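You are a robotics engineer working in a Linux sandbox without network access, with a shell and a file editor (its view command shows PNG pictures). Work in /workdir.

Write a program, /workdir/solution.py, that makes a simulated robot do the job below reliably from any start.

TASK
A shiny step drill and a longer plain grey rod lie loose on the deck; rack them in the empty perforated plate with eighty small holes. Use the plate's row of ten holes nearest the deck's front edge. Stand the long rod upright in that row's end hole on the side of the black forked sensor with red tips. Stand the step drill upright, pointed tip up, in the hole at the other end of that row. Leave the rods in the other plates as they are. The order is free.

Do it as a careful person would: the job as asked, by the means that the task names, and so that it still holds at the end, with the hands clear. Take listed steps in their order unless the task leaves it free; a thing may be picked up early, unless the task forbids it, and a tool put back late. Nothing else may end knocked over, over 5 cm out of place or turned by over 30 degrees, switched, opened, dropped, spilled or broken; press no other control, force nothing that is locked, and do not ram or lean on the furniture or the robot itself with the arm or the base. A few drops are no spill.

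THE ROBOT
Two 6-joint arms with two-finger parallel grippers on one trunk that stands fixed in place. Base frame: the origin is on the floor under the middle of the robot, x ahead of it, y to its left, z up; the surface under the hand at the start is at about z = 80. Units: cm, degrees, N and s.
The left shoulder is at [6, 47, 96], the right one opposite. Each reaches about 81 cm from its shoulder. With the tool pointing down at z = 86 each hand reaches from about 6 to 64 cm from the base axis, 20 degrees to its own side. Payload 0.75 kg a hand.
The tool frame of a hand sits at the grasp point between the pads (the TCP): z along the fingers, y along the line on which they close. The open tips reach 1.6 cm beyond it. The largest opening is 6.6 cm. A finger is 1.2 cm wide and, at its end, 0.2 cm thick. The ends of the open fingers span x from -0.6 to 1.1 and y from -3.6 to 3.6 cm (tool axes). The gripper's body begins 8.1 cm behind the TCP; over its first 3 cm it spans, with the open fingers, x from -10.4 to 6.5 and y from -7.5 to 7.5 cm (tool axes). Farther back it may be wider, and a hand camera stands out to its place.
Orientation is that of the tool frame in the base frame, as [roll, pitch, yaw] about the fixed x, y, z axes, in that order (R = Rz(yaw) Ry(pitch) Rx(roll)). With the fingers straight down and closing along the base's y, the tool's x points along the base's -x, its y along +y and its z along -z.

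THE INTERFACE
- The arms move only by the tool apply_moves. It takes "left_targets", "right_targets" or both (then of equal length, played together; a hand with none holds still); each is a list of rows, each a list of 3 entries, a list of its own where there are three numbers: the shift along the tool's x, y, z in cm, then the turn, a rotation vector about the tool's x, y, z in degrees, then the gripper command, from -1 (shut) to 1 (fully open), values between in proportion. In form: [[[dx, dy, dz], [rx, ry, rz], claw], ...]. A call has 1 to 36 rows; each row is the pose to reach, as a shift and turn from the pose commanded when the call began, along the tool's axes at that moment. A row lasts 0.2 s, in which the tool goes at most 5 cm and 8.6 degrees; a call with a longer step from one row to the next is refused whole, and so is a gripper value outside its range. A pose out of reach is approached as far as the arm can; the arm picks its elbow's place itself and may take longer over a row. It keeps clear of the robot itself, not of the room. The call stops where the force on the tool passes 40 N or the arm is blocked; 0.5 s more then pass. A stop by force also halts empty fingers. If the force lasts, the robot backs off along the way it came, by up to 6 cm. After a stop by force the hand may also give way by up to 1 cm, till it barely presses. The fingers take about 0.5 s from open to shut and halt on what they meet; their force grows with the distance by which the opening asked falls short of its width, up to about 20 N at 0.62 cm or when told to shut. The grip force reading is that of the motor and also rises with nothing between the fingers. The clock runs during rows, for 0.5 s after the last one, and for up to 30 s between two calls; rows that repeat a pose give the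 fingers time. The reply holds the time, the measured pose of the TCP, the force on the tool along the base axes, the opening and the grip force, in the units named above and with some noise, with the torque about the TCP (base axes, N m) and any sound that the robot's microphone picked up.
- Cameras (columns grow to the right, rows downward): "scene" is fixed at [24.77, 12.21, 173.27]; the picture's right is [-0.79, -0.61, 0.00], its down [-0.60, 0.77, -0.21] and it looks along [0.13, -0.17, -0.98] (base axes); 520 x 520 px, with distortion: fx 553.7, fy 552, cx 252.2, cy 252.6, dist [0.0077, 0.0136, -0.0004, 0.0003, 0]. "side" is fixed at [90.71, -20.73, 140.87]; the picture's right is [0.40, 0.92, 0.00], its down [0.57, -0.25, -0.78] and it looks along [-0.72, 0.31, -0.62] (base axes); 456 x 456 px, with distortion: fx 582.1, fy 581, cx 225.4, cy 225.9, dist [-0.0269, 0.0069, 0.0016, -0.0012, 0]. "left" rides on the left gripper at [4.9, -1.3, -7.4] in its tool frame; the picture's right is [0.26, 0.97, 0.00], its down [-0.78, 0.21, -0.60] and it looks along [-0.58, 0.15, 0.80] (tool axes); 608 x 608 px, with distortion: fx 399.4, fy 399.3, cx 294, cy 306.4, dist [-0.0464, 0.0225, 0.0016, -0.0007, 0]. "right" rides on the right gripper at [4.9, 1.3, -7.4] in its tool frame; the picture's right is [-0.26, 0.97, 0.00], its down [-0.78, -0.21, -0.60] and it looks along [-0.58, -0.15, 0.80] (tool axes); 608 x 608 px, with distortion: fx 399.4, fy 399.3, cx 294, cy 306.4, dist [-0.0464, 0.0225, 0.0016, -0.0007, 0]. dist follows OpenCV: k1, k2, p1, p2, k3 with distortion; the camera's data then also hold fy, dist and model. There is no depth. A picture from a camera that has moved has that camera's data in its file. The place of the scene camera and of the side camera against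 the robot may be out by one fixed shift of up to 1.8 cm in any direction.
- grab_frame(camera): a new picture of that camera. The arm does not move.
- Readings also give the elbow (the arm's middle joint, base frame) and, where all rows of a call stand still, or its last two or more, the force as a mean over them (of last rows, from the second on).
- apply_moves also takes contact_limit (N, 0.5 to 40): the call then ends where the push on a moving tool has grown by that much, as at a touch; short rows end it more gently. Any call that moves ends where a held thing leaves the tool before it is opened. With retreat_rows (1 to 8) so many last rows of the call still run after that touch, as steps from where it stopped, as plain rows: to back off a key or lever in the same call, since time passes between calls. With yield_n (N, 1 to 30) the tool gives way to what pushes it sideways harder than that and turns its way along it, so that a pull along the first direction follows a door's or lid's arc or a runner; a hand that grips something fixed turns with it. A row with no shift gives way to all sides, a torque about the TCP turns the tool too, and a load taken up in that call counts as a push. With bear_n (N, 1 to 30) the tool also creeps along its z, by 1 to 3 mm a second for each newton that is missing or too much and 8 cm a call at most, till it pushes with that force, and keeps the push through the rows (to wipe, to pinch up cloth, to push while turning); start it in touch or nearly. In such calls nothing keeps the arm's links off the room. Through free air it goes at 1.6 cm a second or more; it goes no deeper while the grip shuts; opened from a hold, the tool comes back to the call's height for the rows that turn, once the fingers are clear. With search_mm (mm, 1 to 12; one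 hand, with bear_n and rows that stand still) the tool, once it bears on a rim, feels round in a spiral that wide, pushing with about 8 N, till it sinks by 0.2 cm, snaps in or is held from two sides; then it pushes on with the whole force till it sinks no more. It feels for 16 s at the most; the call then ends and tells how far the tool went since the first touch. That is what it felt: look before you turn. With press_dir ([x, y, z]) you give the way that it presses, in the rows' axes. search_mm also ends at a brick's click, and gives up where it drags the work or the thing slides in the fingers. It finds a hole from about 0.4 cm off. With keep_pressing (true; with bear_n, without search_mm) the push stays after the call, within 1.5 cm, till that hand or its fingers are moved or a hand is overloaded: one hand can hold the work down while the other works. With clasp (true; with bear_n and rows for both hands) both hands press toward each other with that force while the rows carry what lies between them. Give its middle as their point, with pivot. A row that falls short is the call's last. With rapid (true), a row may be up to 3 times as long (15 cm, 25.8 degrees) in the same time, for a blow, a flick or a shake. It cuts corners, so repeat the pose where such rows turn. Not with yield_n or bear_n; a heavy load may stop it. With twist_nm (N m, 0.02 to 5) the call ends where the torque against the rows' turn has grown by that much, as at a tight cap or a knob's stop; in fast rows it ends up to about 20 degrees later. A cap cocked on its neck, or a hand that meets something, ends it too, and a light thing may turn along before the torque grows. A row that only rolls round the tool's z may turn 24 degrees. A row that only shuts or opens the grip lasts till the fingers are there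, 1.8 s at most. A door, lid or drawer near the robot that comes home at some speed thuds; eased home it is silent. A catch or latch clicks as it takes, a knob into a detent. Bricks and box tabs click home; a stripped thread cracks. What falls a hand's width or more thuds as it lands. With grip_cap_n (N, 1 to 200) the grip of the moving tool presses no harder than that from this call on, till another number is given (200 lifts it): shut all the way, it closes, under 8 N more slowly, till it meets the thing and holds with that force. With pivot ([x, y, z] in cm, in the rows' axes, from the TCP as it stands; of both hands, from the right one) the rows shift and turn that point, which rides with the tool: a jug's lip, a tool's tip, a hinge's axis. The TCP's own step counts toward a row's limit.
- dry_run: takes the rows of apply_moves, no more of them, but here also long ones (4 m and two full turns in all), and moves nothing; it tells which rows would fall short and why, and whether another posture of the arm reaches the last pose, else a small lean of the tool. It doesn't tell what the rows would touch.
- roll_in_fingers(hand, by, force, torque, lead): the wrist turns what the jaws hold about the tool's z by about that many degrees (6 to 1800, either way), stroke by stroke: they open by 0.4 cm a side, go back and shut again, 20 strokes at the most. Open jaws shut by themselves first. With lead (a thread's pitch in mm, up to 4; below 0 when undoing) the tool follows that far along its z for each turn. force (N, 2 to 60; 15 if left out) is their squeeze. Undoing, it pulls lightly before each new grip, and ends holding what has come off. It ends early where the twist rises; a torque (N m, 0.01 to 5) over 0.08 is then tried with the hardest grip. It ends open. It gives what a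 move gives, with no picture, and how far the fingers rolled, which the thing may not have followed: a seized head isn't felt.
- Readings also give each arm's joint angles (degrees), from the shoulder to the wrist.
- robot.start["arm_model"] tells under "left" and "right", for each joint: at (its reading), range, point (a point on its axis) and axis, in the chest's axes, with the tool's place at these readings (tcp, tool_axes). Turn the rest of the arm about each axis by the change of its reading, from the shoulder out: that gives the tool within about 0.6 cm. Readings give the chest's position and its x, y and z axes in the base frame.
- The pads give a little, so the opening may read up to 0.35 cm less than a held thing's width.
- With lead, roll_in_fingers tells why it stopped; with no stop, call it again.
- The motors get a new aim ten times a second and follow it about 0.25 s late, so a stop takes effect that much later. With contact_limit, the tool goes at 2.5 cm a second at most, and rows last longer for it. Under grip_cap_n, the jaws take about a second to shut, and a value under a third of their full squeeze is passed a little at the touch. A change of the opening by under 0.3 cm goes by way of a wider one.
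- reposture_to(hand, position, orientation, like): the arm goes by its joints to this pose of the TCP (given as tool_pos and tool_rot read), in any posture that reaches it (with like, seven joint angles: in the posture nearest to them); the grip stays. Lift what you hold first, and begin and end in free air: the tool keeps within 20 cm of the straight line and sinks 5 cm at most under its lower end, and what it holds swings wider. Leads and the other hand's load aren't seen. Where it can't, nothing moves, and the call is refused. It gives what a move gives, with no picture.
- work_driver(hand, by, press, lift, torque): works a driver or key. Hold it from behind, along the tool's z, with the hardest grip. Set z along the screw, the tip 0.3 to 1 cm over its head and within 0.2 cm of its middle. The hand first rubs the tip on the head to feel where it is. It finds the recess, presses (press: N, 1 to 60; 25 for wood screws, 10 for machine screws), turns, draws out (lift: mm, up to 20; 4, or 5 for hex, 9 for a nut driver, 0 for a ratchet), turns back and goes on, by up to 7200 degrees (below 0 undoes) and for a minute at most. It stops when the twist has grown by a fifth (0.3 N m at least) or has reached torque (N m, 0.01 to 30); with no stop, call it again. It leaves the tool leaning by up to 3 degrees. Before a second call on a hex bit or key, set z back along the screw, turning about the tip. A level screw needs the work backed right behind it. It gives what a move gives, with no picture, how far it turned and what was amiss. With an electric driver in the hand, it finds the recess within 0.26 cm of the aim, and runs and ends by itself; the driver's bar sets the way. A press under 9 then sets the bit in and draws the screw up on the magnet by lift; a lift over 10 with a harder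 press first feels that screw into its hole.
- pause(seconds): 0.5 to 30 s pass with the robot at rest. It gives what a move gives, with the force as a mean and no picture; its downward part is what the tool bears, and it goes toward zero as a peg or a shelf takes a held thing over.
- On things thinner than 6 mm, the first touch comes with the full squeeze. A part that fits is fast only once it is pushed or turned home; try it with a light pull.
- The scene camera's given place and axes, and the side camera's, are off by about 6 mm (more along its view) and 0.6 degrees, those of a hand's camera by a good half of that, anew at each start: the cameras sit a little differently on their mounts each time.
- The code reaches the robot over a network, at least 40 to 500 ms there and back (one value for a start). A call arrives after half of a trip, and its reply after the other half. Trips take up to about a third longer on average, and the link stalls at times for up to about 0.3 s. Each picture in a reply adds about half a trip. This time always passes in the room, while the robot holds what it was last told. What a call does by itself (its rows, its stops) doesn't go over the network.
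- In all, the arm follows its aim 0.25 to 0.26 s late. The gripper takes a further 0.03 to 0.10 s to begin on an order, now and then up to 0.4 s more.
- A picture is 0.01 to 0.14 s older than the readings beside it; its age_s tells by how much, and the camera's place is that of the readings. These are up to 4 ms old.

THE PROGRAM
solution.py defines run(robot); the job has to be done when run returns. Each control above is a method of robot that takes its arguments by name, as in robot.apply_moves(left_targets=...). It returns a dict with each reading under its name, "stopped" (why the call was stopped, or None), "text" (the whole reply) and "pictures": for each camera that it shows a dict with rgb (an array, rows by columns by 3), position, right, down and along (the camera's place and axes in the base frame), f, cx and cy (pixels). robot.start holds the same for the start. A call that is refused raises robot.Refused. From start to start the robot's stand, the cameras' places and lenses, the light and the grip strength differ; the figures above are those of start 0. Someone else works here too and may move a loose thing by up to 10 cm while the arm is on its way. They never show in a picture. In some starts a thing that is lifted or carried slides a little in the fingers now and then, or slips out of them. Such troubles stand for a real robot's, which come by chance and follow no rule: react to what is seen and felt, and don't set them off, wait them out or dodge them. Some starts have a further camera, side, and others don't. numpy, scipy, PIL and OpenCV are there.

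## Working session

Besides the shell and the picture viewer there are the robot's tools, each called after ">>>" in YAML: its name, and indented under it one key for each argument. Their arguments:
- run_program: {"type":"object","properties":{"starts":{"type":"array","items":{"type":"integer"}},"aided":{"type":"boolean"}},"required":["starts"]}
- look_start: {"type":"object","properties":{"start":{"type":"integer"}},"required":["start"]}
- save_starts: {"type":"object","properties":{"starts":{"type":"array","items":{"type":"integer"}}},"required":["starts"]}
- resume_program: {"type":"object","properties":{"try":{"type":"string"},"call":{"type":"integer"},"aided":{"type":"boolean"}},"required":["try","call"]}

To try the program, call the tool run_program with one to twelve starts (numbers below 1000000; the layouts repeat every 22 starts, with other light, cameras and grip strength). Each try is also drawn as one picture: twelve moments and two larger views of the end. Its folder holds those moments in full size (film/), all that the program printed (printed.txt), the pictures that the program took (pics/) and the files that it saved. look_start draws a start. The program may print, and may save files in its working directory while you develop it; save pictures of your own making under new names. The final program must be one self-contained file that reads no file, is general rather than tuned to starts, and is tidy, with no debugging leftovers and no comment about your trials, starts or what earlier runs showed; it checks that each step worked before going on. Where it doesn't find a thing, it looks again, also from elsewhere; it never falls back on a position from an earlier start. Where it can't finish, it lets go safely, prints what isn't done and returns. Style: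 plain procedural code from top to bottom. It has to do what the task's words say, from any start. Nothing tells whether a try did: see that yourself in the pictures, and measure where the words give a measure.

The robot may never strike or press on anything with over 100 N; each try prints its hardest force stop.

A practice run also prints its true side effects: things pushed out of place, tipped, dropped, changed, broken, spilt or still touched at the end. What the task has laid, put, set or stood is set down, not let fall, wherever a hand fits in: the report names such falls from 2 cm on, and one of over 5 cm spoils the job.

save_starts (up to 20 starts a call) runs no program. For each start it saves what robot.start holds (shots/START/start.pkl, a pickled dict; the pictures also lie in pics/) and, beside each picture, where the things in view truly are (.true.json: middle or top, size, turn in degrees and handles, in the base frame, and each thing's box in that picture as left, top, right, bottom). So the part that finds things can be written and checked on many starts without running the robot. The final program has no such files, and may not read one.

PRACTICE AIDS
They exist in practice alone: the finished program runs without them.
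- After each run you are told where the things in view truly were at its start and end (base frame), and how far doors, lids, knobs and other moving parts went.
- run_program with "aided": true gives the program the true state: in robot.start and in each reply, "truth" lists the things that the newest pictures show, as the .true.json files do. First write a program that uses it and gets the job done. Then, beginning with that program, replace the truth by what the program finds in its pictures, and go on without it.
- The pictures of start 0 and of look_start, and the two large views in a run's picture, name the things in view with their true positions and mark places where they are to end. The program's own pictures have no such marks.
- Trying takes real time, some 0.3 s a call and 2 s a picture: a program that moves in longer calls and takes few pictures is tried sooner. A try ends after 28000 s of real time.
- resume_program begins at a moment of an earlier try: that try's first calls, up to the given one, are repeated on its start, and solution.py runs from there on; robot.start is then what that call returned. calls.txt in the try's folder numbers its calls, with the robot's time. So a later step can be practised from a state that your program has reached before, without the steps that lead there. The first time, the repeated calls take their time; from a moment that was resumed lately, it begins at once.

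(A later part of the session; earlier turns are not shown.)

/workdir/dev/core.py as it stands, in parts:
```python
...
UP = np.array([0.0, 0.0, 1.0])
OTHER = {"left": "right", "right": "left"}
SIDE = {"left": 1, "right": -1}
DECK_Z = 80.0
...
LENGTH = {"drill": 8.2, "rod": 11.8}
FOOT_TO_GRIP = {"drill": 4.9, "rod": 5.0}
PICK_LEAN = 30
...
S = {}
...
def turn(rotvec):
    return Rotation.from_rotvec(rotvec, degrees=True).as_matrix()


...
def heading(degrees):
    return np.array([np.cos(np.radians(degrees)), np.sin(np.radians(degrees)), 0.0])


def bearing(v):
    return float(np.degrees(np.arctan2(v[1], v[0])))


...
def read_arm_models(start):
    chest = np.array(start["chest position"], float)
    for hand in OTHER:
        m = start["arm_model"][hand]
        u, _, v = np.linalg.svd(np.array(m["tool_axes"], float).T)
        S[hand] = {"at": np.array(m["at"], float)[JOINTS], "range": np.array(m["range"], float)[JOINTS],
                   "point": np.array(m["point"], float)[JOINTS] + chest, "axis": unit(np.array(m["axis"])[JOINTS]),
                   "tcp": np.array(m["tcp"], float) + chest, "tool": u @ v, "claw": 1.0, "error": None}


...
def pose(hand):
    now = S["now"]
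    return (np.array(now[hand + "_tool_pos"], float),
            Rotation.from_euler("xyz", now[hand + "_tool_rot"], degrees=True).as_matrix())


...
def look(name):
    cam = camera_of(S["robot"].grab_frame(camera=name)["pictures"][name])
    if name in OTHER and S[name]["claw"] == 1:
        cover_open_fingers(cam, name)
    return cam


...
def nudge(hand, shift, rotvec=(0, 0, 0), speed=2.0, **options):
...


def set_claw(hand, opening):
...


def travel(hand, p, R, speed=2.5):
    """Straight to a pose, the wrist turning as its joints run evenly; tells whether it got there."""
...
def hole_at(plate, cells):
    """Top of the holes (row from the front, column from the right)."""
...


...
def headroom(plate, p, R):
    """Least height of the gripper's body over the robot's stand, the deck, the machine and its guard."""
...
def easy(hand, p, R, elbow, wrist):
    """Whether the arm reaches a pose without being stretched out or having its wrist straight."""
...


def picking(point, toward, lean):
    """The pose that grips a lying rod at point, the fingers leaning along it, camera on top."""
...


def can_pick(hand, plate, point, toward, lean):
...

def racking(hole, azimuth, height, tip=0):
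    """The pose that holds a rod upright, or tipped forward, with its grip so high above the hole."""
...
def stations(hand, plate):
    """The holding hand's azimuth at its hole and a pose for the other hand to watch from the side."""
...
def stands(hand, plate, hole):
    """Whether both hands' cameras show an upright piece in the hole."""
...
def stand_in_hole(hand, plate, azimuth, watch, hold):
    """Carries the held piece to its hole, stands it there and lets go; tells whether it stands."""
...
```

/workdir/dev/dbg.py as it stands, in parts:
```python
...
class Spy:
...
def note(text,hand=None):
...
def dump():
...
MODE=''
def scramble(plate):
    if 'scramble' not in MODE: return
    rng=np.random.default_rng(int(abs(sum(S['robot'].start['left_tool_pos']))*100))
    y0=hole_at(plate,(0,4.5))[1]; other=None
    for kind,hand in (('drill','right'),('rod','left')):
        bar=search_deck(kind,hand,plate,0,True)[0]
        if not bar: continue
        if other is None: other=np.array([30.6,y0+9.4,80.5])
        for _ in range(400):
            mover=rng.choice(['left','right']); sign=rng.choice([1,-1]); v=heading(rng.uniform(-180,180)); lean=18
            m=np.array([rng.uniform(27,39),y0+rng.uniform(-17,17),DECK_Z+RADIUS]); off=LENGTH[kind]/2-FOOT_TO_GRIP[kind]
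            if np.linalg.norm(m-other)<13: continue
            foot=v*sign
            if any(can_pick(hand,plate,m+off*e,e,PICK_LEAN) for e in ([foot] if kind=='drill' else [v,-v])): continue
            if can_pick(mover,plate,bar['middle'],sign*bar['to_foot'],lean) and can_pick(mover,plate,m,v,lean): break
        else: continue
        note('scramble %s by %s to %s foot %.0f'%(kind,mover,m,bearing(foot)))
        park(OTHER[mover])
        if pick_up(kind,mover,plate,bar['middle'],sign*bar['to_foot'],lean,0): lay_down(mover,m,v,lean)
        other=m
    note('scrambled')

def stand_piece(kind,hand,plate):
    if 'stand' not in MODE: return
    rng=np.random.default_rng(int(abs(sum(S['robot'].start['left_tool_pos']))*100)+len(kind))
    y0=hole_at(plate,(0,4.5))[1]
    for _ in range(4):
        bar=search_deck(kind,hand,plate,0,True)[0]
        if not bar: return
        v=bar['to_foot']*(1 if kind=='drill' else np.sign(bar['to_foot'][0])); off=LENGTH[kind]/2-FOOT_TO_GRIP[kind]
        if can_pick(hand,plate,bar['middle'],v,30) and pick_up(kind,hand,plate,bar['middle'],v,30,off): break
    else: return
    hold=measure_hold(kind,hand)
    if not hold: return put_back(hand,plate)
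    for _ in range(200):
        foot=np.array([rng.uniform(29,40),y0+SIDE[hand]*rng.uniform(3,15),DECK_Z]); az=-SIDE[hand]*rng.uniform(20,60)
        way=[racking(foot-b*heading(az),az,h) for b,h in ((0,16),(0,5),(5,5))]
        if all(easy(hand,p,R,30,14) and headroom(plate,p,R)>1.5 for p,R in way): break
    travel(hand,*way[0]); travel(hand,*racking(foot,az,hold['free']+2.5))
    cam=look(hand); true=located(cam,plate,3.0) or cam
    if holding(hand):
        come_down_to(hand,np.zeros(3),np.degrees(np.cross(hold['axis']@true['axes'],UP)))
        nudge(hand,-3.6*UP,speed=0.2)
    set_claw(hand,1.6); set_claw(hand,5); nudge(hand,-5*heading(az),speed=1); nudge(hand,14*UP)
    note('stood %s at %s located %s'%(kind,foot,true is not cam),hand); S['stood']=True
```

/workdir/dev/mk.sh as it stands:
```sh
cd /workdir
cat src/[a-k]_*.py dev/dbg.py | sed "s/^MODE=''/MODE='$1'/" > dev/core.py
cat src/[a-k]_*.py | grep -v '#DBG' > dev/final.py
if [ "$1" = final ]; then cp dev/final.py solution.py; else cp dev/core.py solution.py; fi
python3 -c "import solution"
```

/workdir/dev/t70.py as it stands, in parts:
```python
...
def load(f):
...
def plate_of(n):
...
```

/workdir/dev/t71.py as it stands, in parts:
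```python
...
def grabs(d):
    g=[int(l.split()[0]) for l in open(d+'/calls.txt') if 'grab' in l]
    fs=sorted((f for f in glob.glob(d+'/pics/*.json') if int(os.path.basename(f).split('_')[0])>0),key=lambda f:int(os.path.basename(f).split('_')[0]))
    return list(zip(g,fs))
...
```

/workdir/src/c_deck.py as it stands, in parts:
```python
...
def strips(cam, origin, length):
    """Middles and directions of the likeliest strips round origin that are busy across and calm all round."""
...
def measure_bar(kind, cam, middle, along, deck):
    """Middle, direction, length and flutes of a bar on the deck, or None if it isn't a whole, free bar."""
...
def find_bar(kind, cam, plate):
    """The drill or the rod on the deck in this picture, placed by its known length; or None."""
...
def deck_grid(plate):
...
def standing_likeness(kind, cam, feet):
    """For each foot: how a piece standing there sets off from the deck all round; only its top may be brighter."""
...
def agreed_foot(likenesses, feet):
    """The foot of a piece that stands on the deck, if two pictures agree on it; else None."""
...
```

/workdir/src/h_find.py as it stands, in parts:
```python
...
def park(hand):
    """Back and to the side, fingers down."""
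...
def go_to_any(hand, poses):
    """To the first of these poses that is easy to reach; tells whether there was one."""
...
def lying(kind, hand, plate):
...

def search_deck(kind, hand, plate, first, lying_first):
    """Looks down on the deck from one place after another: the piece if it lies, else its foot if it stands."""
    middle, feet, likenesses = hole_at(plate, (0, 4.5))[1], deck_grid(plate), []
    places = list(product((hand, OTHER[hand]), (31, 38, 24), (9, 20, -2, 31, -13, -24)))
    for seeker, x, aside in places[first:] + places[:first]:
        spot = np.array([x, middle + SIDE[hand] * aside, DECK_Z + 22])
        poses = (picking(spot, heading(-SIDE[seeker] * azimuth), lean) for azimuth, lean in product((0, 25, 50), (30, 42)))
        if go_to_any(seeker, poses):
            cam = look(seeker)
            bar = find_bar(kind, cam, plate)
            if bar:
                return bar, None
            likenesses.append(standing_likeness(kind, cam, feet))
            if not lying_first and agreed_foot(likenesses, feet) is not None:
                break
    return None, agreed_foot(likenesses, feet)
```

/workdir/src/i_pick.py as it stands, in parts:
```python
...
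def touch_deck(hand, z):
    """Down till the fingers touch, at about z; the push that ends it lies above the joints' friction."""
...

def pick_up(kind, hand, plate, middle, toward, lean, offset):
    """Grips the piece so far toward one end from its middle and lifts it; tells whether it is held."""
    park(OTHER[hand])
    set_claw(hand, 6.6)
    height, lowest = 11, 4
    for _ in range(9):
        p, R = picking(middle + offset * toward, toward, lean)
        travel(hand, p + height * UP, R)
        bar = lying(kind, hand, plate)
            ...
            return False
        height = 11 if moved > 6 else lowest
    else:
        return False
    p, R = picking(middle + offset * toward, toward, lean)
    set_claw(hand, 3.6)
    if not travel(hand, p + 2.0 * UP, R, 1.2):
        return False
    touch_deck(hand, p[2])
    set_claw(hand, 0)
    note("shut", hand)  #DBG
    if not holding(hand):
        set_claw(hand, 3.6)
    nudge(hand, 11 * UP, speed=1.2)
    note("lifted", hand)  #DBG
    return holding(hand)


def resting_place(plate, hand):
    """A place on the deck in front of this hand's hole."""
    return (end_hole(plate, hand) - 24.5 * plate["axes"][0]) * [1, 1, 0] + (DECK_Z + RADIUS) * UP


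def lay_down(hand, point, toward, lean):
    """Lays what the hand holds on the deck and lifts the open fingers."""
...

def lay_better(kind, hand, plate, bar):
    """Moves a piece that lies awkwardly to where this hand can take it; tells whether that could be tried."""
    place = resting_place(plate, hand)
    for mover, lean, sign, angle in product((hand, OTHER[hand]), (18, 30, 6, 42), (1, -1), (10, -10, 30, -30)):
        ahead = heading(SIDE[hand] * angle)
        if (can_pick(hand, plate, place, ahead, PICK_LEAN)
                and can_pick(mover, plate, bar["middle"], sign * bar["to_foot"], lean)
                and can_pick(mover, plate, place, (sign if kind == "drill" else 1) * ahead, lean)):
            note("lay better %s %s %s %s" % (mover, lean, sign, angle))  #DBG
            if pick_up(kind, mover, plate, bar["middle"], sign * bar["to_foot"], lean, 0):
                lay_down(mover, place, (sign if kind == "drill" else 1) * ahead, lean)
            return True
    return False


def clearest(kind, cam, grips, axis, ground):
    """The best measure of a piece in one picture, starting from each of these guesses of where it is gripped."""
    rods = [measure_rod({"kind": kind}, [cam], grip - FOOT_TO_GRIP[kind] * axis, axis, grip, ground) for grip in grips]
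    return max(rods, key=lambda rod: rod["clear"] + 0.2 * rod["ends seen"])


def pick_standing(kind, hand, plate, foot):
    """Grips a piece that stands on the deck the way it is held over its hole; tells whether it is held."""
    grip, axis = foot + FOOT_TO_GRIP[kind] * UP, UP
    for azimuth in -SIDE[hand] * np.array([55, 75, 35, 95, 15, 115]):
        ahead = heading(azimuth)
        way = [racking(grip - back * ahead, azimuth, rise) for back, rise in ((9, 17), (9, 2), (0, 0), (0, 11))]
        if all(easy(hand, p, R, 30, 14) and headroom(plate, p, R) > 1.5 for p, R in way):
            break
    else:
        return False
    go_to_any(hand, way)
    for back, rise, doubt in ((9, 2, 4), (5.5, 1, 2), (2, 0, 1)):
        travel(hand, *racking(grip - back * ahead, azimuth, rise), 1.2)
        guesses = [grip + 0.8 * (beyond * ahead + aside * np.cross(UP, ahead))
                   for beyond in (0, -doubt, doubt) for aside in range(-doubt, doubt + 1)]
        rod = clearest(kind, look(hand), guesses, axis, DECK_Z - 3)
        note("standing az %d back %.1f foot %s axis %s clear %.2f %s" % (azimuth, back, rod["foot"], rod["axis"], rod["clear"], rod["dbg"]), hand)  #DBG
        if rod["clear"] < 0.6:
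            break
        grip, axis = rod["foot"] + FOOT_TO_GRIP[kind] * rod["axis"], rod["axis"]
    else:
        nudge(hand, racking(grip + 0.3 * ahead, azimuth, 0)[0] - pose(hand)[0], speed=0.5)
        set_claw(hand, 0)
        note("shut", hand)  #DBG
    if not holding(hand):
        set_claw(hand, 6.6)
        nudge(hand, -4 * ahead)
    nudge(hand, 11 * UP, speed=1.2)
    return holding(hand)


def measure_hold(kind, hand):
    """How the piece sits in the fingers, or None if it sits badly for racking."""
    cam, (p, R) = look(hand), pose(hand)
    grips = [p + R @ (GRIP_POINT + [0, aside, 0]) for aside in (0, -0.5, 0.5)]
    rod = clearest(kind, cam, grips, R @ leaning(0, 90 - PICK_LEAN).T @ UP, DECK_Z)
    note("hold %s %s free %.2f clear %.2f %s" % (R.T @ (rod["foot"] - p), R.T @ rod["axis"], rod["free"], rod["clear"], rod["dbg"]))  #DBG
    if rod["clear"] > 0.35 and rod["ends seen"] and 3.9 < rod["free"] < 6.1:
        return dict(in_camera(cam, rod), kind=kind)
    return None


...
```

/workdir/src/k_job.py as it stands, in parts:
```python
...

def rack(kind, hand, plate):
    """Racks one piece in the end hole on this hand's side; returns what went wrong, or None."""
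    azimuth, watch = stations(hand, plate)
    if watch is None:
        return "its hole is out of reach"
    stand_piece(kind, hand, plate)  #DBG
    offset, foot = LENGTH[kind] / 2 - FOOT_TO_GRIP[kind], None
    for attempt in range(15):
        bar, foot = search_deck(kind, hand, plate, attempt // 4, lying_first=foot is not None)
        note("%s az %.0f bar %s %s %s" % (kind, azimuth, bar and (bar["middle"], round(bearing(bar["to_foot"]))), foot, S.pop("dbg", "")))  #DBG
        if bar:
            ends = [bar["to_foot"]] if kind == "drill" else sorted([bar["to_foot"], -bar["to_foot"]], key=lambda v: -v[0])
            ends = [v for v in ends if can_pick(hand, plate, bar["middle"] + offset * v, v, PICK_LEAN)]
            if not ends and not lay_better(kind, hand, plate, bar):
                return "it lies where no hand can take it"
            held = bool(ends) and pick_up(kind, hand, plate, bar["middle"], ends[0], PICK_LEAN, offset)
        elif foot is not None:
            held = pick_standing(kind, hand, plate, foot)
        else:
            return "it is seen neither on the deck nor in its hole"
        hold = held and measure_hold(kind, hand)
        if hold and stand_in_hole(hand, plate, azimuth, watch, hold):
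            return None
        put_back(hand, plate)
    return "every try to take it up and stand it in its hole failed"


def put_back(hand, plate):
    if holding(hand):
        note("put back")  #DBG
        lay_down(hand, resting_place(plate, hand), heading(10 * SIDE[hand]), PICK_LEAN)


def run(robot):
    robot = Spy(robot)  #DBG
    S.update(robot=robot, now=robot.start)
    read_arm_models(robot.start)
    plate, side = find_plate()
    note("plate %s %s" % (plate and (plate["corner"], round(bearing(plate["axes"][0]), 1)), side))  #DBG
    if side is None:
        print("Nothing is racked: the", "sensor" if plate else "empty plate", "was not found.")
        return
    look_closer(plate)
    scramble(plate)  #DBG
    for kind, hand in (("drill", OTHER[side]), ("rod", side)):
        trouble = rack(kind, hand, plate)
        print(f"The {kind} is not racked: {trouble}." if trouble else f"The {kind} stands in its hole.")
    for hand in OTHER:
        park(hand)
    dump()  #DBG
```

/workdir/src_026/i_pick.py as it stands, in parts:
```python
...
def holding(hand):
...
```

View /workdir/pics/f034.png

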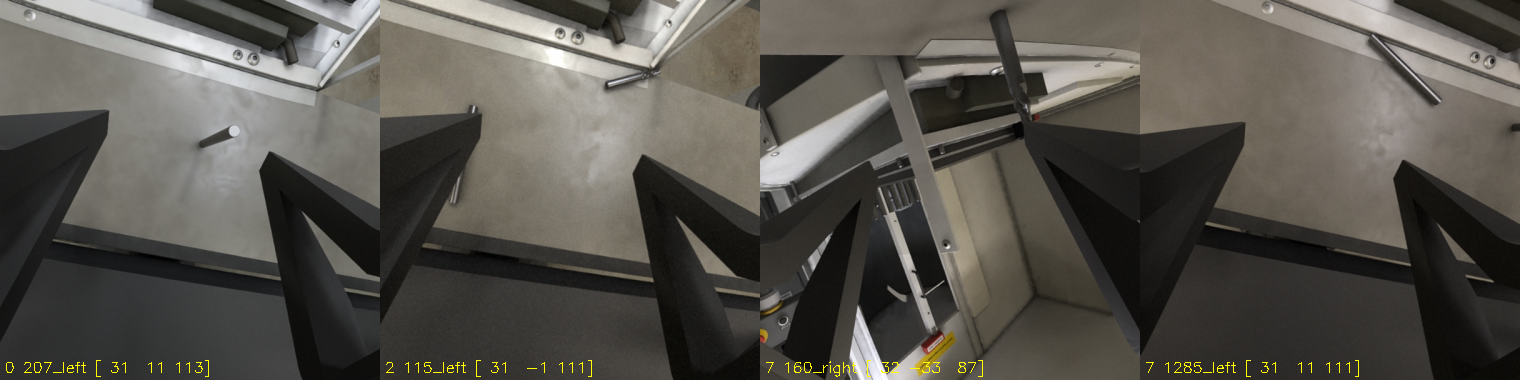

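```bash
cd /workdir && python3 - <<'E'
def sub(p,a,b):
    s=open(p).read(); assert a in s,(p,a); open(p,'w').write(s.replace(a,b,1))
s=open('src/h_find.py').read(); i=s.index('def search_deck')
open('src/h_find.py','w').write(s[:i]+'''def sightings(kind, hand, plate):
    """Looks down on the deck from one place after another; yields the piece where it lies or its foot where it stands."""
    middle, feet, likenesses = hole_at(plate, (0, 4.5))[1], deck_grid(plate), []
    for seeker, x, aside in product((hand, OTHER[hand]), (31, 38, 24), (9, 20, -2, 31, -13, -24)):
        spot = np.array([x, middle + SIDE[hand] * aside, DECK_Z + 22])
        poses = [picking(spot, heading(-SIDE[seeker] * azimuth), lean) for azimuth, lean in product((0, 25, 50), (30, 42))]
        for _ in range(2):
            if not go_to_any(seeker, poses):
                break
            cam = look(seeker)
            bar = find_bar(kind, cam, plate)
            if bar:
                yield bar, None
                continue
            likenesses.append(standing_likeness(kind, cam, feet))
            foot = agreed_foot(likenesses, feet)
            if foot is not None:
                likenesses.clear()
                yield None, foot
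            break


''')
s=open('src/i_pick.py').read(); i=s.index('def pick_up('); j=s.index('def resting_place')
print(s[i:j])
s=s[:i]+'''def grip_lying(kind, hand, plate, bar, toward, lean, offset):
    """Shuts the fingers so far toward one end from the piece's middle; False if nearer looks don't show it there."""
    park(OTHER[hand])
    set_claw(hand, 6.6)
    height, lowest = 11, 4
    for _ in range(9):
        p, R = picking(bar["middle"] + offset * toward, toward, lean)
        travel(hand, p + height * UP, R)
        seen = lying(kind, hand, plate)
        note("pick look %d %s" % (height, seen and (seen["middle"], round(bearing(seen["to_foot"])), "L%.1f f%.1f" % (seen["length"], seen["flutes"]))))  #DBG
        if seen is None and height < 11:
            height, lowest = 11, min(lowest + 2.5, 11)
            continue
        if seen is None or (kind == "drill" and seen["to_foot"] @ bar["to_foot"] < 0):
            return False
        along = seen["to_foot"] * np.sign(seen["to_foot"] @ toward)
        moved = np.linalg.norm(seen["middle"] - bar["middle"]) + 8 * np.linalg.norm(along - toward)
        bar, toward = seen, along
        if height == lowest and moved < 2:
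            break
        if moved > 4 and not can_pick(hand, plate, bar["middle"] + offset * toward, toward, lean):
            return False
        height = 11 if moved > 6 else lowest
    else:
        return False
    p, R = picking(bar["middle"] + offset * toward, toward, lean)
    set_claw(hand, 3.6)
    if not travel(hand, p + 2.0 * UP, R, 1.2):
        nudge(hand, 9 * UP)
        return False
    touch_deck(hand, p[2])
    set_claw(hand, 0)
    note("shut", hand)  #DBG
    return True


def lift(hand):
    if not holding(hand):
        set_claw(hand, 3.6)
    nudge(hand, 11 * UP, speed=1.2)
    note("lifted", hand)  #DBG


def let_go(hand):
    set_claw(hand, 3.0)
    nudge(hand, 12 * UP)
    set_claw(hand, 6.6)


'''+s[j:]
a='''        touch_deck(hand, p[2])
    set_claw(hand, 3.0)
    nudge(hand, 12 * UP)
    set_claw(hand, 6.6)
'''
assert a in s; s=s.replace(a,'''        touch_deck(hand, p[2])
    let_go(hand)
''')
i=s.index('def lay_better'); j=s.index('def clearest')
s=s[:i]+'''def lay_better(kind, hand, plate, bar):
    """Moves a piece that lies awkwardly to where this hand can take it; tells whether it was tried."""
    place = resting_place(plate, hand)
    for mover, lean, sign, angle in product((hand, OTHER[hand]), (18, 30, 6, 42), (1, -1), (10, -10, 30, -30)):
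        ahead = heading(SIDE[hand] * angle)
        if (can_pick(hand, plate, place, ahead, PICK_LEAN)
                and can_pick(mover, plate, bar["middle"], sign * bar["to_foot"], lean)
                and can_pick(mover, plate, place, (sign if kind == "drill" else 1) * ahead, lean)):
            note("lay better %s %s %s %s" % (mover, lean, sign, angle))  #DBG
            if not grip_lying(kind, mover, plate, bar, sign * bar["to_foot"], lean, 0):
                return False
            lift(mover)
            if holding(mover):
                lay_down(mover, place, (sign if kind == "drill" else 1) * ahead, lean)
            return True
    return draw_clear(kind, plate, bar)


def draw_clear(kind, plate, bar):
    """Takes a piece by whichever end is free and draws it toward the deck's middle line; tells whether it was tried."""
    reach = LENGTH[kind] / 2 - 1.3
    for part, mover, lean, sign in product((0.5, -0.5, 1, -1), OTHER, (18, 30, 6, 42), (1, -1)):
        toward = sign * bar["to_foot"]
        if can_pick(mover, plate, bar["middle"] + part * reach * toward, toward, lean):
            note("draw clear %s %s %s %s" % (mover, lean, sign, part))  #DBG
            if not grip_lying(kind, mover, plate, bar, toward, lean, part * reach):
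                return False
            if holding(mover):
                way = (resting_place(plate, mover) - bar["middle"]) @ plate["axes"][0]
                nudge(mover, np.clip(way, -8, 8) * plate["axes"][0] + 0.5 * UP, speed=0.5)
                touch_deck(mover, pose(mover)[0][2])
            let_go(mover)
            return True
    return False


def pick_lying(kind, hand, plate, bar):
    """Takes up a lying piece foot ahead, or else moves it to a better place; tells whether either was tried."""
    offset = LENGTH[kind] / 2 - FOOT_TO_GRIP[kind]
    ends = [bar["to_foot"]] if kind == "drill" else sorted([bar["to_foot"], -bar["to_foot"]], key=lambda v: -v[0])
    ends = [v for v in ends if can_pick(hand, plate, bar["middle"] + offset * v, v, PICK_LEAN)]
    if not ends:
        return lay_better(kind, hand, plate, bar)
    if not grip_lying(kind, hand, plate, bar, ends[0], PICK_LEAN, offset):
        return False
    lift(hand)
    return True


'''+s[j:]
i=s.index('def pick_standing'); j=s.index('def measure_hold')
s=s[:i]+'''def pick_standing(kind, hand, plate, foot):
    """Takes up a piece that stands on the deck the way it is held over its hole; tells whether it was tried."""
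    grip, axis = foot + FOOT_TO_GRIP[kind] * UP, UP
    for azimuth in -SIDE[hand] * np.array([55, 75, 35, 95, 15, 115]):
        ahead = heading(azimuth)
        way = [racking(grip - back * ahead, azimuth, rise) for back, rise in ((9, 17), (9, 2), (0, 0), (0, 11))]
        if all(easy(hand, p, R, 30, 14) and headroom(plate, p, R) > 1.5 for p, R in way):
            break
    else:
        return False
    go_to_any(hand, way)
    for back, rise, doubt in ((9, 2, 7), (5.5, 1, 2), (2, 0, 1)):
        travel(hand, *racking(grip - back * ahead, azimuth, rise), 1.2)
        guesses = [grip + 0.8 * (beyond * ahead + aside * np.cross(UP, ahead))
                   for beyond in doubt * np.array([0, -0.35, 0.35, -0.7, 0.7]) for aside in range(-doubt, doubt + 1)]
        rod = clearest(kind, look(hand), guesses, axis, DECK_Z - 3)
        note("standing az %d back %.1f foot %s axis %s clear %.2f %s" % (azimuth, back, rod["foot"], rod["axis"], rod["clear"], rod["dbg"]), hand)  #DBG
        grip, axis = rod["foot"] + FOOT_TO_GRIP[kind] * rod["axis"], rod["axis"]
        if rod["clear"] < 0.7 or headroom(plate, *racking(grip, azimuth, 0)) < 0:
            nudge(hand, 15 * UP - 3 * ahead)
            return False
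    nudge(hand, racking(grip + 0.3 * ahead, azimuth, 0)[0] - pose(hand)[0], speed=0.5)
    set_claw(hand, 0)
    note("shut", hand)  #DBG
    lift(hand)
    return True


'''+s[j:]
open('src/i_pick.py','w').write(s)
s=open('src/k_job.py').read(); i=s.index('def rack('); j=s.index('def put_back')
open('src/k_job.py','w').write(s[:i]+'''def rack(kind, hand, plate):
    """Racks one piece in the end hole on this hand's side; returns what went wrong, or None."""
    azimuth, watch = stations(hand, plate)
    if watch is None:
        return "its hole is out of reach"
    stand_piece(kind, hand, plate)  #DBG
    for _ in range(15):
        for bar, foot in sightings(kind, hand, plate):
            note("%s az %.0f bar %s %s %s" % (kind, azimuth, bar and (bar["middle"], round(bearing(bar["to_foot"]))), foot, S.pop("dbg", "")))  #DBG
            tried = pick_lying(kind, hand, plate, bar) if bar else pick_standing(kind, hand, plate, foot)
            if tried:
                break
        else:
            return "it is not seen anywhere that a hand can take it"
        hold = holding(hand) and measure_hold(kind, hand)
        if hold and stand_in_hole(hand, plate, azimuth, watch, hold):
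            return None
        put_back(hand, plate)
    return "every try to take it up and stand it in its hole failed"


'''+s[j:])
sub('src/k_job.py','''    robot = Spy(robot)  #DBG
''','''    robot = Spy(robot)  #DBG
    if "resume" in MODE: return resumed(robot)  #DBG
''')
import pickle
arm=pickle.load(open('runs/034_start7/start.pkl','rb'))
s=open('dev/dbg.py').read()
s=s.replace('search_deck(kind,hand,plate,0,True)[0]','next(sightings(kind,hand,plate),[None])[0]').replace("pick_up(kind,mover,plate,bar['middle'],sign*bar['to_foot'],lean,0)","pick_up(kind,mover,plate,bar,sign*bar['to_foot'],lean,0)").replace("pick_up(kind,hand,plate,bar['middle'],v,30,off)","pick_up(kind,hand,plate,bar,v,30,off)")
s+='''
def pick_up(kind,hand,*a):
    if grip_lying(kind,hand,*a): lift(hand)
    return holding(hand)
ARM=%r
def resumed(robot):
    _,kind,y0=MODE.split(':'); hand='right' if kind=='drill' else 'left'
    S.update(robot=robot,now=robot.start); read_arm_models(robot.start if 'arm_model' in robot.start else ARM)
    S[hand]['claw']=0
    plate={'corner':np.array([56.4,-7.2+float(y0),89]),'axes':turn([0,0,0.7]).T}
    print(rack(kind,hand,plate)); dump()
'''%({k:arm[k] for k in ('arm_model','chest position')},)
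open('dev/dbg.py','w').write(s)
E
sh dev/mk.sh resume:drill:-5; cat > dev/t72.py <<'E'
import sys,re,pickle,time
sys.path.insert(0,'/workdir/dev')
import numpy as np, core as s
from itertools import product
from t70 import load, plate_of
from t71 import grabs
s.read_arm_models(s.ARM)
for kind,n,m,b in (('rod',7,(44.6,.46),-119),('rod',7,(43.6,.1),68),('drill',2,(45.7,-14),-121),('drill',2,(44.7,-11.5),-121),('rod',7,(43,0),90),('drill',2,(43,-13),90),('drill',2,(44,-13),30)):
    reach=s.LENGTH[kind]/2-1.3; m=np.r_[m,80.5]
    print(kind,m[:2],b,[(p,h,l,g) for p,h,l,g in product((0,.5,-.5,1,-1),s.OTHER,(18,30,6,42),(1,-1)) if s.can_pick(h,plate_of(n),m+p*reach*g*s.heading(b),g*s.heading(b),l)][:3])
d='runs/034_start7'; G=dict(grabs(d)); L=open(d+'/notes.txt').read().splitlines(); k=0
for prev,l in zip(L,L[1:]):
    if 'back 9.0' in l and k<3:
        k+=1; foot=np.array(re.search(r'None \[(.*?)\]',prev).group(1).split(),float); ahead=s.heading(float(l.split()[4])); grip=foot+4.9*s.UP
        t=time.time(); g=[grip+0.8*(b*ahead+a*np.cross(s.UP,ahead)) for b in 7*np.array([0,-.35,.35,-.7,.7]) for a in range(-7,8)]
        rod=s.clearest('drill',load(G[int(l.split()[0])]),g,s.UP,77); print(foot[:2],rod['foot'].round(1),rod['axis'],'%.2f'%rod['clear'],rod['dbg'],'%.1fs'%(time.time()-t))
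E
python3 dev/t72.py
```

```text
def pick_up(kind, hand, plate, middle, toward, lean, offset):
    """Grips the piece so far toward one end from its middle and lifts it; tells whether it is held."""
    park(OTHER[hand])
    set_claw(hand, 6.6)
    height, lowest = 11, 4
    for _ in range(9):
        p, R = picking(middle + offset * toward, toward, lean)
        travel(hand, p + height * UP, R)
        bar = lying(kind, hand, plate)
        note("pick look %d %s" % (height, bar and (bar["middle"], round(bearing(bar["to_foot"])), "L%.1f f%.1f" % (bar["length"], bar["flutes"]))))  #DBG
        if bar is None and height < 11:
            height, lowest = 11, min(lowest + 2.5, 11)
            continue
        if bar is None or (kind == "drill" and offset and bar["to_foot"] @ toward < 0):
            return False
        along = bar["to_foot"] * np.sign(bar["to_foot"] @ toward)
        moved = np.linalg.norm(bar["middle"] - middle) + 8 * np.linalg.norm(along - toward)
        middle, toward = bar["middle"], along
        if height == lowest and moved < 2:
            break
        if moved > 4 and not can_pick(hand, plate, middle + offset * toward, toward, lean):
            return False
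        height = 11 if moved > 6 else lowest
    else:
        return False
    p, R = picking(middle + offset * toward, toward, lean)
    set_claw(hand, 3.6)
    if not travel(hand, p + 2.0 * UP, R, 1.2):
        return False
    touch_deck(hand, p[2])
    set_claw(hand, 0)
    note("shut", hand)  #DBG
    if not holding(hand):
        set_claw(hand, 3.6)
    nudge(hand, 11 * UP, speed=1.2)
    note("lifted", hand)  #DBG
    return holding(hand)



rod [44.6   0.46] -119 [(-0.5, 'right', 18, -1), (-1, 'right', 18, -1), (-1, 'right', 6, -1)]
rod [43.6  0.1] 68 [(-0.5, 'right', 18, 1), (-0.5, 'right', 6, 1), (-1, 'right', 18, 1)]
drill [ 45.7 -14. ] -121 []
drill [ 44.7 -11.5] -121 []
rod [43.  0.] 90 [(0, 'left', 18, -1), (0, 'right', 18, 1), (0.5, 'left', 18, -1)]
drill [ 43. -13.] 90 [(0, 'right', 18, -1), (0, 'right', 6, -1), (0.5, 'right', 18, -1)]
drill [ 44. -13.] 30 [(-0.5, 'right', 18, 1), (-0.5, 'right', 30, 1), (-1, 'right', 18, 1)]
[ 44.38 -17.12] [ 39.8 -16.2  78.6] [-0.07  0.04  1.  ] 0.96 end 0.02 0.65 2.5s
[ 43.82 -18.06] [ 39.9 -15.7  78.3] [-0.06  0.07  1.  ] 0.97 end 0.16 0.66 2.3s
[ 43.71 -18.07] [ 39.9 -15.7  78.3] [-0.06  0.05  1.  ] 0.98 end 0.12 0.68 2.2s
```

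>>> resume_program:
  try: "runs/032_start5335"
  call: 18
  aided: false

```text
start 5335: the program ran to its end; ended at 153 s after 61 calls; force stops 0; side effects: none; picture: runs/035_start5335/film.png
truly, at the start (base frame, cm): long carbide rod middle [30.6, 5.0, 80.5], turned -90.0 degrees; plate D row 1 hole 1 top [56.2, 3.3, 86.5], turned -89.0 degrees; step drill middle [32.4, -13.0, 80.5], turned -90.0 degrees; plate D row 1 hole 10 top [56.4, -12.2, 86.5], turned -89.0 degrees; jaws drawer middle [40.2, 18.5, 68.7], slid to 0.0 (shut 0.0, open 42.0); eighty-hole perforated plate middle [62.4, -4.4, 87.6], turned -89.0 degrees; black stop button middle [48.6, -48.5, 85.0], slid to -0.0 (shut 0.0, open 0.4)
truly, at the end (base frame, cm): long carbide rod middle [30.6, 5.0, 80.5], turned -90.0 degrees; plate D row 1 hole 1 top [56.2, 3.3, 86.5], turned -89.0 degrees; step drill middle [56.4, -12.2, 90.6], turned 164.0 degrees; plate D row 1 hole 10 top [56.4, -12.2, 86.5], turned -89.0 degrees; eighty-hole perforated plate middle [62.4, -4.4, 87.6], turned -89.0 degrees; thin carbide rod middle [78.7, -7.5, 90.7], turned 132.0 degrees; thin carbide rod middle [78.7, -5.8, 90.7], turned 95.0 degrees; thin carbide rod middle [78.6, -9.2, 90.7], turned 169.0 degrees; thin carbide rod middle [78.7, -4.0, 90.7], turned 58.0 degrees; thin carbide rod middle [78.6, -10.9, 90.7], turned -154.0 degrees; thin carbide rod middle [78.8, -2.3, 90.7], turned 21.0 degrees; thin carbide rod middle [78.6, -12.6, 90.7], turned -117.0 degrees; thin carbide rod middle [78.8, -0.6, 90.7], turned -16.0 degrees; thin carbide rod middle [78.8, 1.1, 90.7], turned -53.0 degrees; thin carbide rod middle [78.8, 2.8, 90.7], turned -90.0 degrees; thin carbide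 rod middle [80.6, 2.8, 90.7], turned -90.0 degrees
truly, parts that move: jaws drawer slides from 0 (shut) to 420 (open) mm: 0 at the start, 0 to 0 on the way, 0 at the end; black stop button slides from 0 (shut) to 4 (open) mm: -0 at the start, -0 to -0 on the way, -0 at the end; narrow cupboard door turns from 0 (shut) to 100 (open) degrees: 0 at the start, 0 to 0 on the way, 0 at the end; green start button slides from 0 (shut) to 4 (open) mm: -0 at the start, -0 to -0 on the way, -0 at the end
None
```

```bash
cd /workdir && d=$(ls -dt runs/0* | head -1); echo $d; grep -E " az |shut|hold |STOP|put back|stands|draw|lay " $d/notes.txt | sed 's/ |.*//; s/ axis.*clear/ clear/' | cut -c1-110; sh dev/mk.sh resume:rod:-10
```

```text
runs/035_start5335
  5  47.5 drill az -21 bar None [ 32.66 -15.96 80. ] standing 0.39
  8  56.7 standing az 75 back 9.0 foot [ 33.17 -13.93 81.23] clear 1.00 end -0.02 0.69
 10  61.0 standing az 75 back 5.5 foot [ 33.29 -13.63 81.32] clear 1.00 end -0.04 0.65
 12  64.2 standing az 75 back 2.0 foot [ 33.68 -13.21 80.92] clear 0.99 end 0.02 0.51
 14  69.9 shut
 16  73.1 hold [4.6 0.03 3.48] [-0.82 0.03 -0.58] free 4.96 clear 0.97 end 0.00 0.73
 58 143.3 stands [0.94 1. ]
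```

>>> resume_program:
  try: "runs/034_start7"
  call: 1208
  aided: false

```text
start 7: the program ran to its end; ended at 2432 s after 152 calls; force stops 0; side effects: long blank was dropped, not set down; picture: runs/036_start7/film.png
truly, at the start (base frame, cm): long carbide rod middle [30.6, 0.0, 80.5], turned -90.0 degrees; plate D row 1 hole 1 top [56.2, -1.8, 86.5], turned -89.0 degrees; step drill middle [32.4, -18.0, 80.5], turned -90.0 degrees; plate D row 1 hole 10 top [56.4, -17.2, 86.5], turned -89.0 degrees; jaws drawer middle [40.2, 13.5, 68.7], slid to 0.0 (shut 0.0, open 42.0); eighty-hole perforated plate middle [62.4, -9.4, 87.6], turned -89.0 degrees
truly, at the end (base frame, cm): long carbide rod middle [43.6, 0.1, 80.6], turned -22.0 degrees; plate D row 1 hole 1 top [56.2, -1.8, 86.5], turned -89.0 degrees; step drill middle [42.0, -18.2, 84.1], turned 134.0 degrees; plate D row 1 hole 10 top [56.4, -17.2, 86.5], turned -89.0 degrees
truly, parts that move: jaws drawer slides from 0 (shut) to 420 (open) mm: 0 at the start, 0 to 0 on the way, 0 at the end; collets drawer slides from 0 (shut) to 420 (open) mm: 0 at the start, 0 to 0 on the way, 0 at the end; narrow cupboard door turns from 0 (shut) to 100 (open) degrees: 0 at the start, 0 to 0 on the way, 0 at the end; green start button slides from 0 (shut) to 4 (open) mm: -0 at the start, -0 to -0 on the way, -0 at the end
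it is not seen anywhere that a hand can take it
```

```bash
cd /workdir && d=$(ls -dt runs/0* | head -1); echo $d; grep -E " az |shut|hold |STOP|put back|stands|draw|lay |pick look|touch" $d/notes.txt | sed 's/ q\[.*//; s/ axis.*clear/ clear/' | cut -c1-130 | head -50; sh dev/mk.sh resume:rod:0
```

```text
runs/036_start7
  8 2176.1 rod az -15 bar (([44.59, 0.51, 81.55]), -117) None
  8 2176.1 draw clear right 18 -1 -1
 13 2188.9 pick look 11 None
 18 2201.6 rod az -15 bar (([44.7 , 0.47, 81.45]), -119) None
 18 2201.6 draw clear right 18 -1 -1
 23 2214.6 pick look 11 None
 30 2232.4 rod az -15 bar (([43.89, 1.59, 81.55]), -119) None standing 0.11
 30 2232.4 draw clear right 18 -1 -0.5
 35 2245.3 pick look 11 (([44.91, 0.34, 81.61]), -109, 'L12.4 f3.4')
 37 2247.3 pick look 4 None
 40 2250.3 pick look 11 (([44.84, -0.08, 80.72]), -110, 'L11.9 f3.6')
 43 2252.9 pick look 6 None
 46 2255.6 pick look 11 (([44.73, -0.04, 80.8 ]), -108, 'L12.0 f4.5')
 49 2258.2 pick look 9 None
 51 2259.9 pick look 11 None
 56 2272.3 rod az -15 bar (([44.04, 1.69, 81.59]), -118) None
 56 2272.3 draw clear right 18 -1 -0.5
 62 2286.3 pick look 11 (([44.99, 0.24, 81.45]), -109, 'L12.3 f3.2')
 64 2288.2 pick look 4 None
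 67 2291.2 pick look 11 (([44.79, -0.1 , 80.63]), -110, 'L11.9 f4.0')
 70 2293.8 pick look 6 None
 73 2296.4 pick look 11 None
 86 2322.5 rod az -15 bar (([44.01, 2.32, 81.3 ]), -117) None standing 0.14
 86 2322.5 draw clear right 18 -1 -0.5
 91 2335.7 pick look 11 (([44.98, 0.21, 81.26]), -110, 'L12.2 f3.5')
 93 2337.8 pick look 4 None
 96 2340.8 pick look 11 (([44.72, -0.11, 80.63]), -110, 'L11.9 f3.4')
 99 2343.3 pick look 6 None
102 2345.8 pick look 11 None
```

```bash
cd /workdir && cat > dev/t73.py <<'E'
import sys,re,json,os,inspect
sys.path.insert(0,'/workdir/dev')
import numpy as np, cv2, core as s
from t70 import load, plate_of
from t71 import grabs
d='runs/036_start7'
calls=[l.split() for l in open(d+'/calls.txt')]
G=grabs(d); print(len(calls),len(G),G[0],G[-1])
import glob
fs=sorted((f for f in glob.glob(d+'/pics/*.json') if int(os.path.basename(f).split('_')[0])>0),key=lambda f:int(os.path.basename(f).split('_')[0]))
fs=[f for f in fs if json.load(open(f))['position'][2]<106 and json.load(open(f))['along'][2]<-.7][-17:][:8]
src=inspect.getsource(s.measure_bar).replace("        return None\n    first","        print('   stretch',len(stretch)*step,stretch[:1]*step,stretch[-1:]*step,len(a)*step); return None\n    first").replace("        return None\n    n =","        print('   seen',seen[near][:, np.abs(b) < 0.8].all(),'level %.2f calm %.2f'%(level,calm),max(flanks)-deck); return None\n    n =")
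exec(src,s.__dict__)
T=[]
for f in fs:
    c=load(f); below=np.r_[c['at'][:2],80.545]; st=s.strips(c,below,11.8)
    near=[(m,a) for m,a in st if np.linalg.norm(m[:2]-[44.5,0])<4]
    print(os.path.basename(f),c['at'].round(),[(m[:2].round(1).tolist(),round(s.bearing(a))) for m,a in near])
    for m,a in near[:2]:
        b=s.measure_bar('rod',c,m,a,4.0); print('   ',b and (b['middle'].round(1),round(s.bearing(b['to_foot'])),round(b['length'],1)))
    T.append(cv2.resize(c['rgb'][...,::-1],(380,380),interpolation=cv2.INTER_AREA))
cv2.imwrite('pics/f036.png',np.hstack([T[0],T[2],T[3],T[5]]))
E
python3 dev/t73.py 2>&1 | cut -c1-170
```

```text
1360 49 (4, 'runs/036_start7/pics/1283_left.json') (149, 'runs/036_start7/pics/1432_right.json')
Traceback (most recent call last):
  File "/workdir/dev/t73.py", line 16, in <module>
    c=load(f); below=np.r_[c['at'][:2],80.545]; st=s.strips(c,below,11.8)
  File "/workdir/dev/t70.py", line 7, in load
    s.cover_open_fingers(cam,os.path.basename(f)[4:-5]); return cam
    ~~~~~~~~~~~~~~~~~~~~^^^^^^^^^^^^^^^^^^^^^^^^^^^^^^^
  File "/workdir/dev/core.py", line 115, in cover_open_fingers
    corners = np.array(outline) * [SIDE[hand], 1] * np.diag(cam["K"])[:2] + cam["K"][:2, 2]
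                                   ~~~~^^^^^^
KeyError: '_right'
```

View /workdir/pics/f036.png

```text
The path /workdir/pics/f036.png does not exist. Please provide a valid path.
```

```bash
cd /workdir && sed -i "s/os.path.basename(f)\[4:-5\]/os.path.basename(f)[:-5].split('_')[1]/" dev/t70.py && python3 dev/t73.py 2>&1 | cut -c1-170
```

```text
1360 49 (4, 'runs/036_start7/pics/1283_left.json') (149, 'runs/036_start7/pics/1432_right.json')
1314_right.json [ 45.   0. 103.] [([46.9, 3.1], 96), ([44.9, 0.1], 68)]
   stretch 14.55 [0.] [14.5] 16.25
    None
    (array([44.9,  0.3, 80.5]), -109, np.float64(12.4))
1316_right.json [46. -0. 96.] [([46.2, 1.7], 100), ([44.4, 0.7], 72), ([46.6, -0.5], 92)]
   stretch 13.65 [0.] [13.6] 16.25
    None
   seen False level 2.20 calm 0.17 0.8332977
    None
1319_right.json [ 46.  -1. 101.] [([46.9, 1.5], 96), ([44.8, 0.5], 72)]
   stretch 14.350000000000001 [0.] [14.3] 16.25
    None
    (array([44.8, -0.1, 80.5]), -110, np.float64(11.9))
1322_right.json [46. -1. 98.] [([46.4, 1.4], 100), ([44.5, 0.6], 72)]
   stretch 13.700000000000001 [0.] [13.65] 16.25
    None
   seen False level 2.25 calm 0.12 0.8353863
    None
1325_right.json [ 46.  -1. 101.] [([46.7, 1.3], 100), ([44.8, 0.3], 72)]
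   stretch 14.0 [0.] [13.95] 16.25
    None
    (array([44.7, -0. , 80.5]), -108, np.float64(12.0))
1328_right.json [ 46.  -1. 100.] [([46.6, 1.2], 100), ([44.5, 0.6], 72)]
   stretch 14.15 [0.] [14.1] 16.25
    None
   seen False level 2.37 calm 0.11 0.88857937
    None
1330_right.json [ 46.  -1. 101.] [([46.7, 1.0], 100), ([44.6, 0.3], 72)]
   stretch 14.100000000000001 [0.] [14.05] 16.25
    None
   seen False level 2.41 calm 0.11 0.867558
    None
1341_right.json [ 45.   0. 103.] [([45.0, 0.3], 68)]
    (array([45. ,  0.2, 80.5]), -109, np.float64(12.3))
```

View /workdir/pics/f036.png

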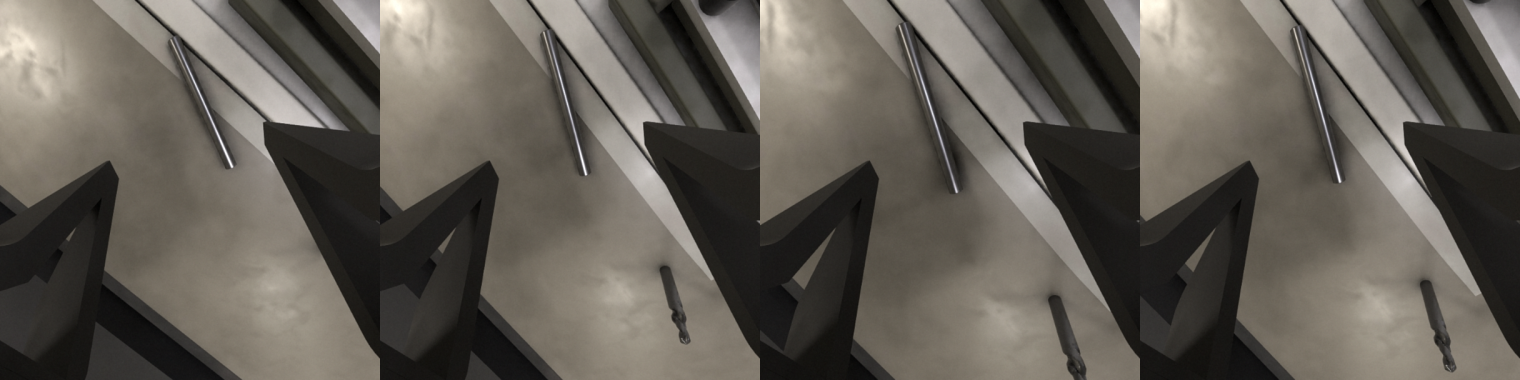

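```bash
cd /workdir && python3 - <<'E'
p='src/i_pick.py'; s=open(p).read()
a='''        p, R = picking(bar["middle"] + offset * toward, toward, lean)
        travel(hand, p + height * UP, R)
'''
b='''        p, R = picking(bar["middle"] + np.clip(offset, -1, 1) * toward, toward, lean)
        travel(hand, p + max(height, 2 - headroom(plate, p, R)) * UP, R)
'''
assert a in s; open(p,'w').write(s.replace(a,b))
E
sh dev/mk.sh resume:rod:-10
```

```text
(no output)
```

>>> resume_program:
  try: "runs/034_start7"
  call: 1208
  aided: false

```text
start 7: the program ran to its end; ended at 2407 s after 152 calls; force stops 0; side effects: none; picture: runs/037_start7/film.png
truly, at the start (base frame, cm): long carbide rod middle [30.6, 0.0, 80.5], turned -90.0 degrees; plate D row 1 hole 1 top [56.2, -1.8, 86.5], turned -89.0 degrees; step drill middle [32.4, -18.0, 80.5], turned -90.0 degrees; plate D row 1 hole 10 top [56.4, -17.2, 86.5], turned -89.0 degrees; jaws drawer middle [40.2, 13.5, 68.7], slid to 0.0 (shut 0.0, open 42.0); eighty-hole perforated plate middle [62.4, -9.4, 87.6], turned -89.0 degrees
truly, at the end (base frame, cm): long carbide rod middle [56.2, -1.7, 92.4], turned -157.0 degrees; plate D row 1 hole 1 top [56.2, -1.8, 86.5], turned -89.0 degrees; step drill middle [42.0, -18.2, 84.1], turned 134.0 degrees; plate D row 1 hole 10 top [56.4, -17.2, 86.5], turned -89.0 degrees; eighty-hole perforated plate middle [62.4, -9.4, 87.6], turned -89.0 degrees; jaws drawer middle [40.2, 13.5, 68.7], slid to 0.0 (shut 0.0, open 42.0); thin carbide rod middle [78.8, -2.2, 90.7], turned -90.0 degrees; thin carbide rod middle [78.8, -3.9, 90.7], turned -53.0 degrees; thin carbide rod middle [78.8, -5.6, 90.7], turned -16.0 degrees; blue count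 clear button middle [48.6, -58.5, 85.0], slid to -0.0 (shut 0.0, open 0.4); thin carbide rod middle [78.8, -7.3, 90.7], turned 21.0 degrees; thin carbide rod middle [78.7, -9.0, 90.7], turned 58.0 degrees; thin carbide rod middle [78.7, -10.8, 90.7], turned 95.0 degrees; thin carbide rod middle [80.6, -2.2, 90.7], turned -90.0 degrees; thin carbide rod middle [78.7, -12.5, 90.7], turned 132.0 degrees; thin carbide rod middle [78.6, -14.2, 90.7], turned 169.0 degrees
truly, parts that move: jaws drawer slides from 0 (shut) to 420 (open) mm: 0 at the start, 0 to 0 on the way, 0 at the end; blue count clear button slides from 0 (shut) to 4 (open) mm: -0 at the start, -0 to -0 on the way, -0 at the end; collets drawer slides from 0 (shut) to 420 (open) mm: 0 at the start, 0 to 0 on the way, 0 at the end
None
```

```bash
cd /workdir && d=$(ls -dt runs/0* | head -1); echo $d; grep -E " az |shut|hold |STOP|put back|stands|draw|lay |pick look|touch" $d/notes.txt | sed 's/ q\[.*//; s/ axis.*clear/ clear/' | cut -c1-130 | head -40
```

```text
runs/037_start7
  8 2176.1 rod az -15 bar (([44.61, 0.5 , 81.55]), -119) None
  8 2176.1 draw clear right 18 -1 -0.5
 13 2188.9 pick look 11 (([44.79, -0.41, 79.4 ]), -112, 'L11.2 f2.4')
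 15 2190.9 pick look 4 (([44.16, 0.29, 80.26]), -108, 'L11.6 f4.2')
 19 2198.7 touch 0.13 | [43.48, -2.18, 81.38] F[0 0 1] gap 3.54
 20 2200.3 shut | [43.3, -2.1, 81.41] F[-1 0 1] gap 1.2
 22 2207.2 touch -0.04 | [35.99, -1.79, 81.47] F[-1 -1 1] gap 1.05
 30 2224.7 rod az -15 bar (([39.08, 0.29, 81.19]), -118) None
 30 2224.7 lay better left 18 1 10
 33 2233.3 pick look 11 (([38.67, 0.5 , 79.89]), -116, 'L11.5 f1.2')
 35 2235.1 pick look 4 (([37.99, 0.45, 79.95]), -116, 'L11.3 f0.9')
 38 2241.7 touch 0.12 | [38.31, 0.89, 81.06] F[-1 2 0] gap 3.54
 39 2243.3 shut | [38.3, 0.88, 81.08] F[-9 10 0] gap 1.02
 45 2263.3 touch 0.18 | [31.41, -2.59, 81.71] F[1 0 0] gap 1.05
 50 2270.1 rod az -15 bar (([33.7 , -1.66, 80.68]), 11) None
 53 2273.2 pick look 11 (([33.05, -2.03, 80.55]), 10, 'L11.8 f1.0')
 55 2275.0 pick look 4 (([32.74, -2.12, 80.61]), 9, 'L11.9 f1.0')
 58 2281.3 touch 0.27 | [32.92, -2.26, 81.73] F[-1 2 1] gap 3.66
 59 2282.9 shut | [32.92, -2.25, 81.74] F[-1 2 0] gap 1.05
 61 2285.8 hold [ 4.17 -0.04 3.67] [-0.88 0.01 -0.47] free 4.71 clear 1.00 end 0.02 1.18
150 2401.0 stands [0.8 0.47]
```

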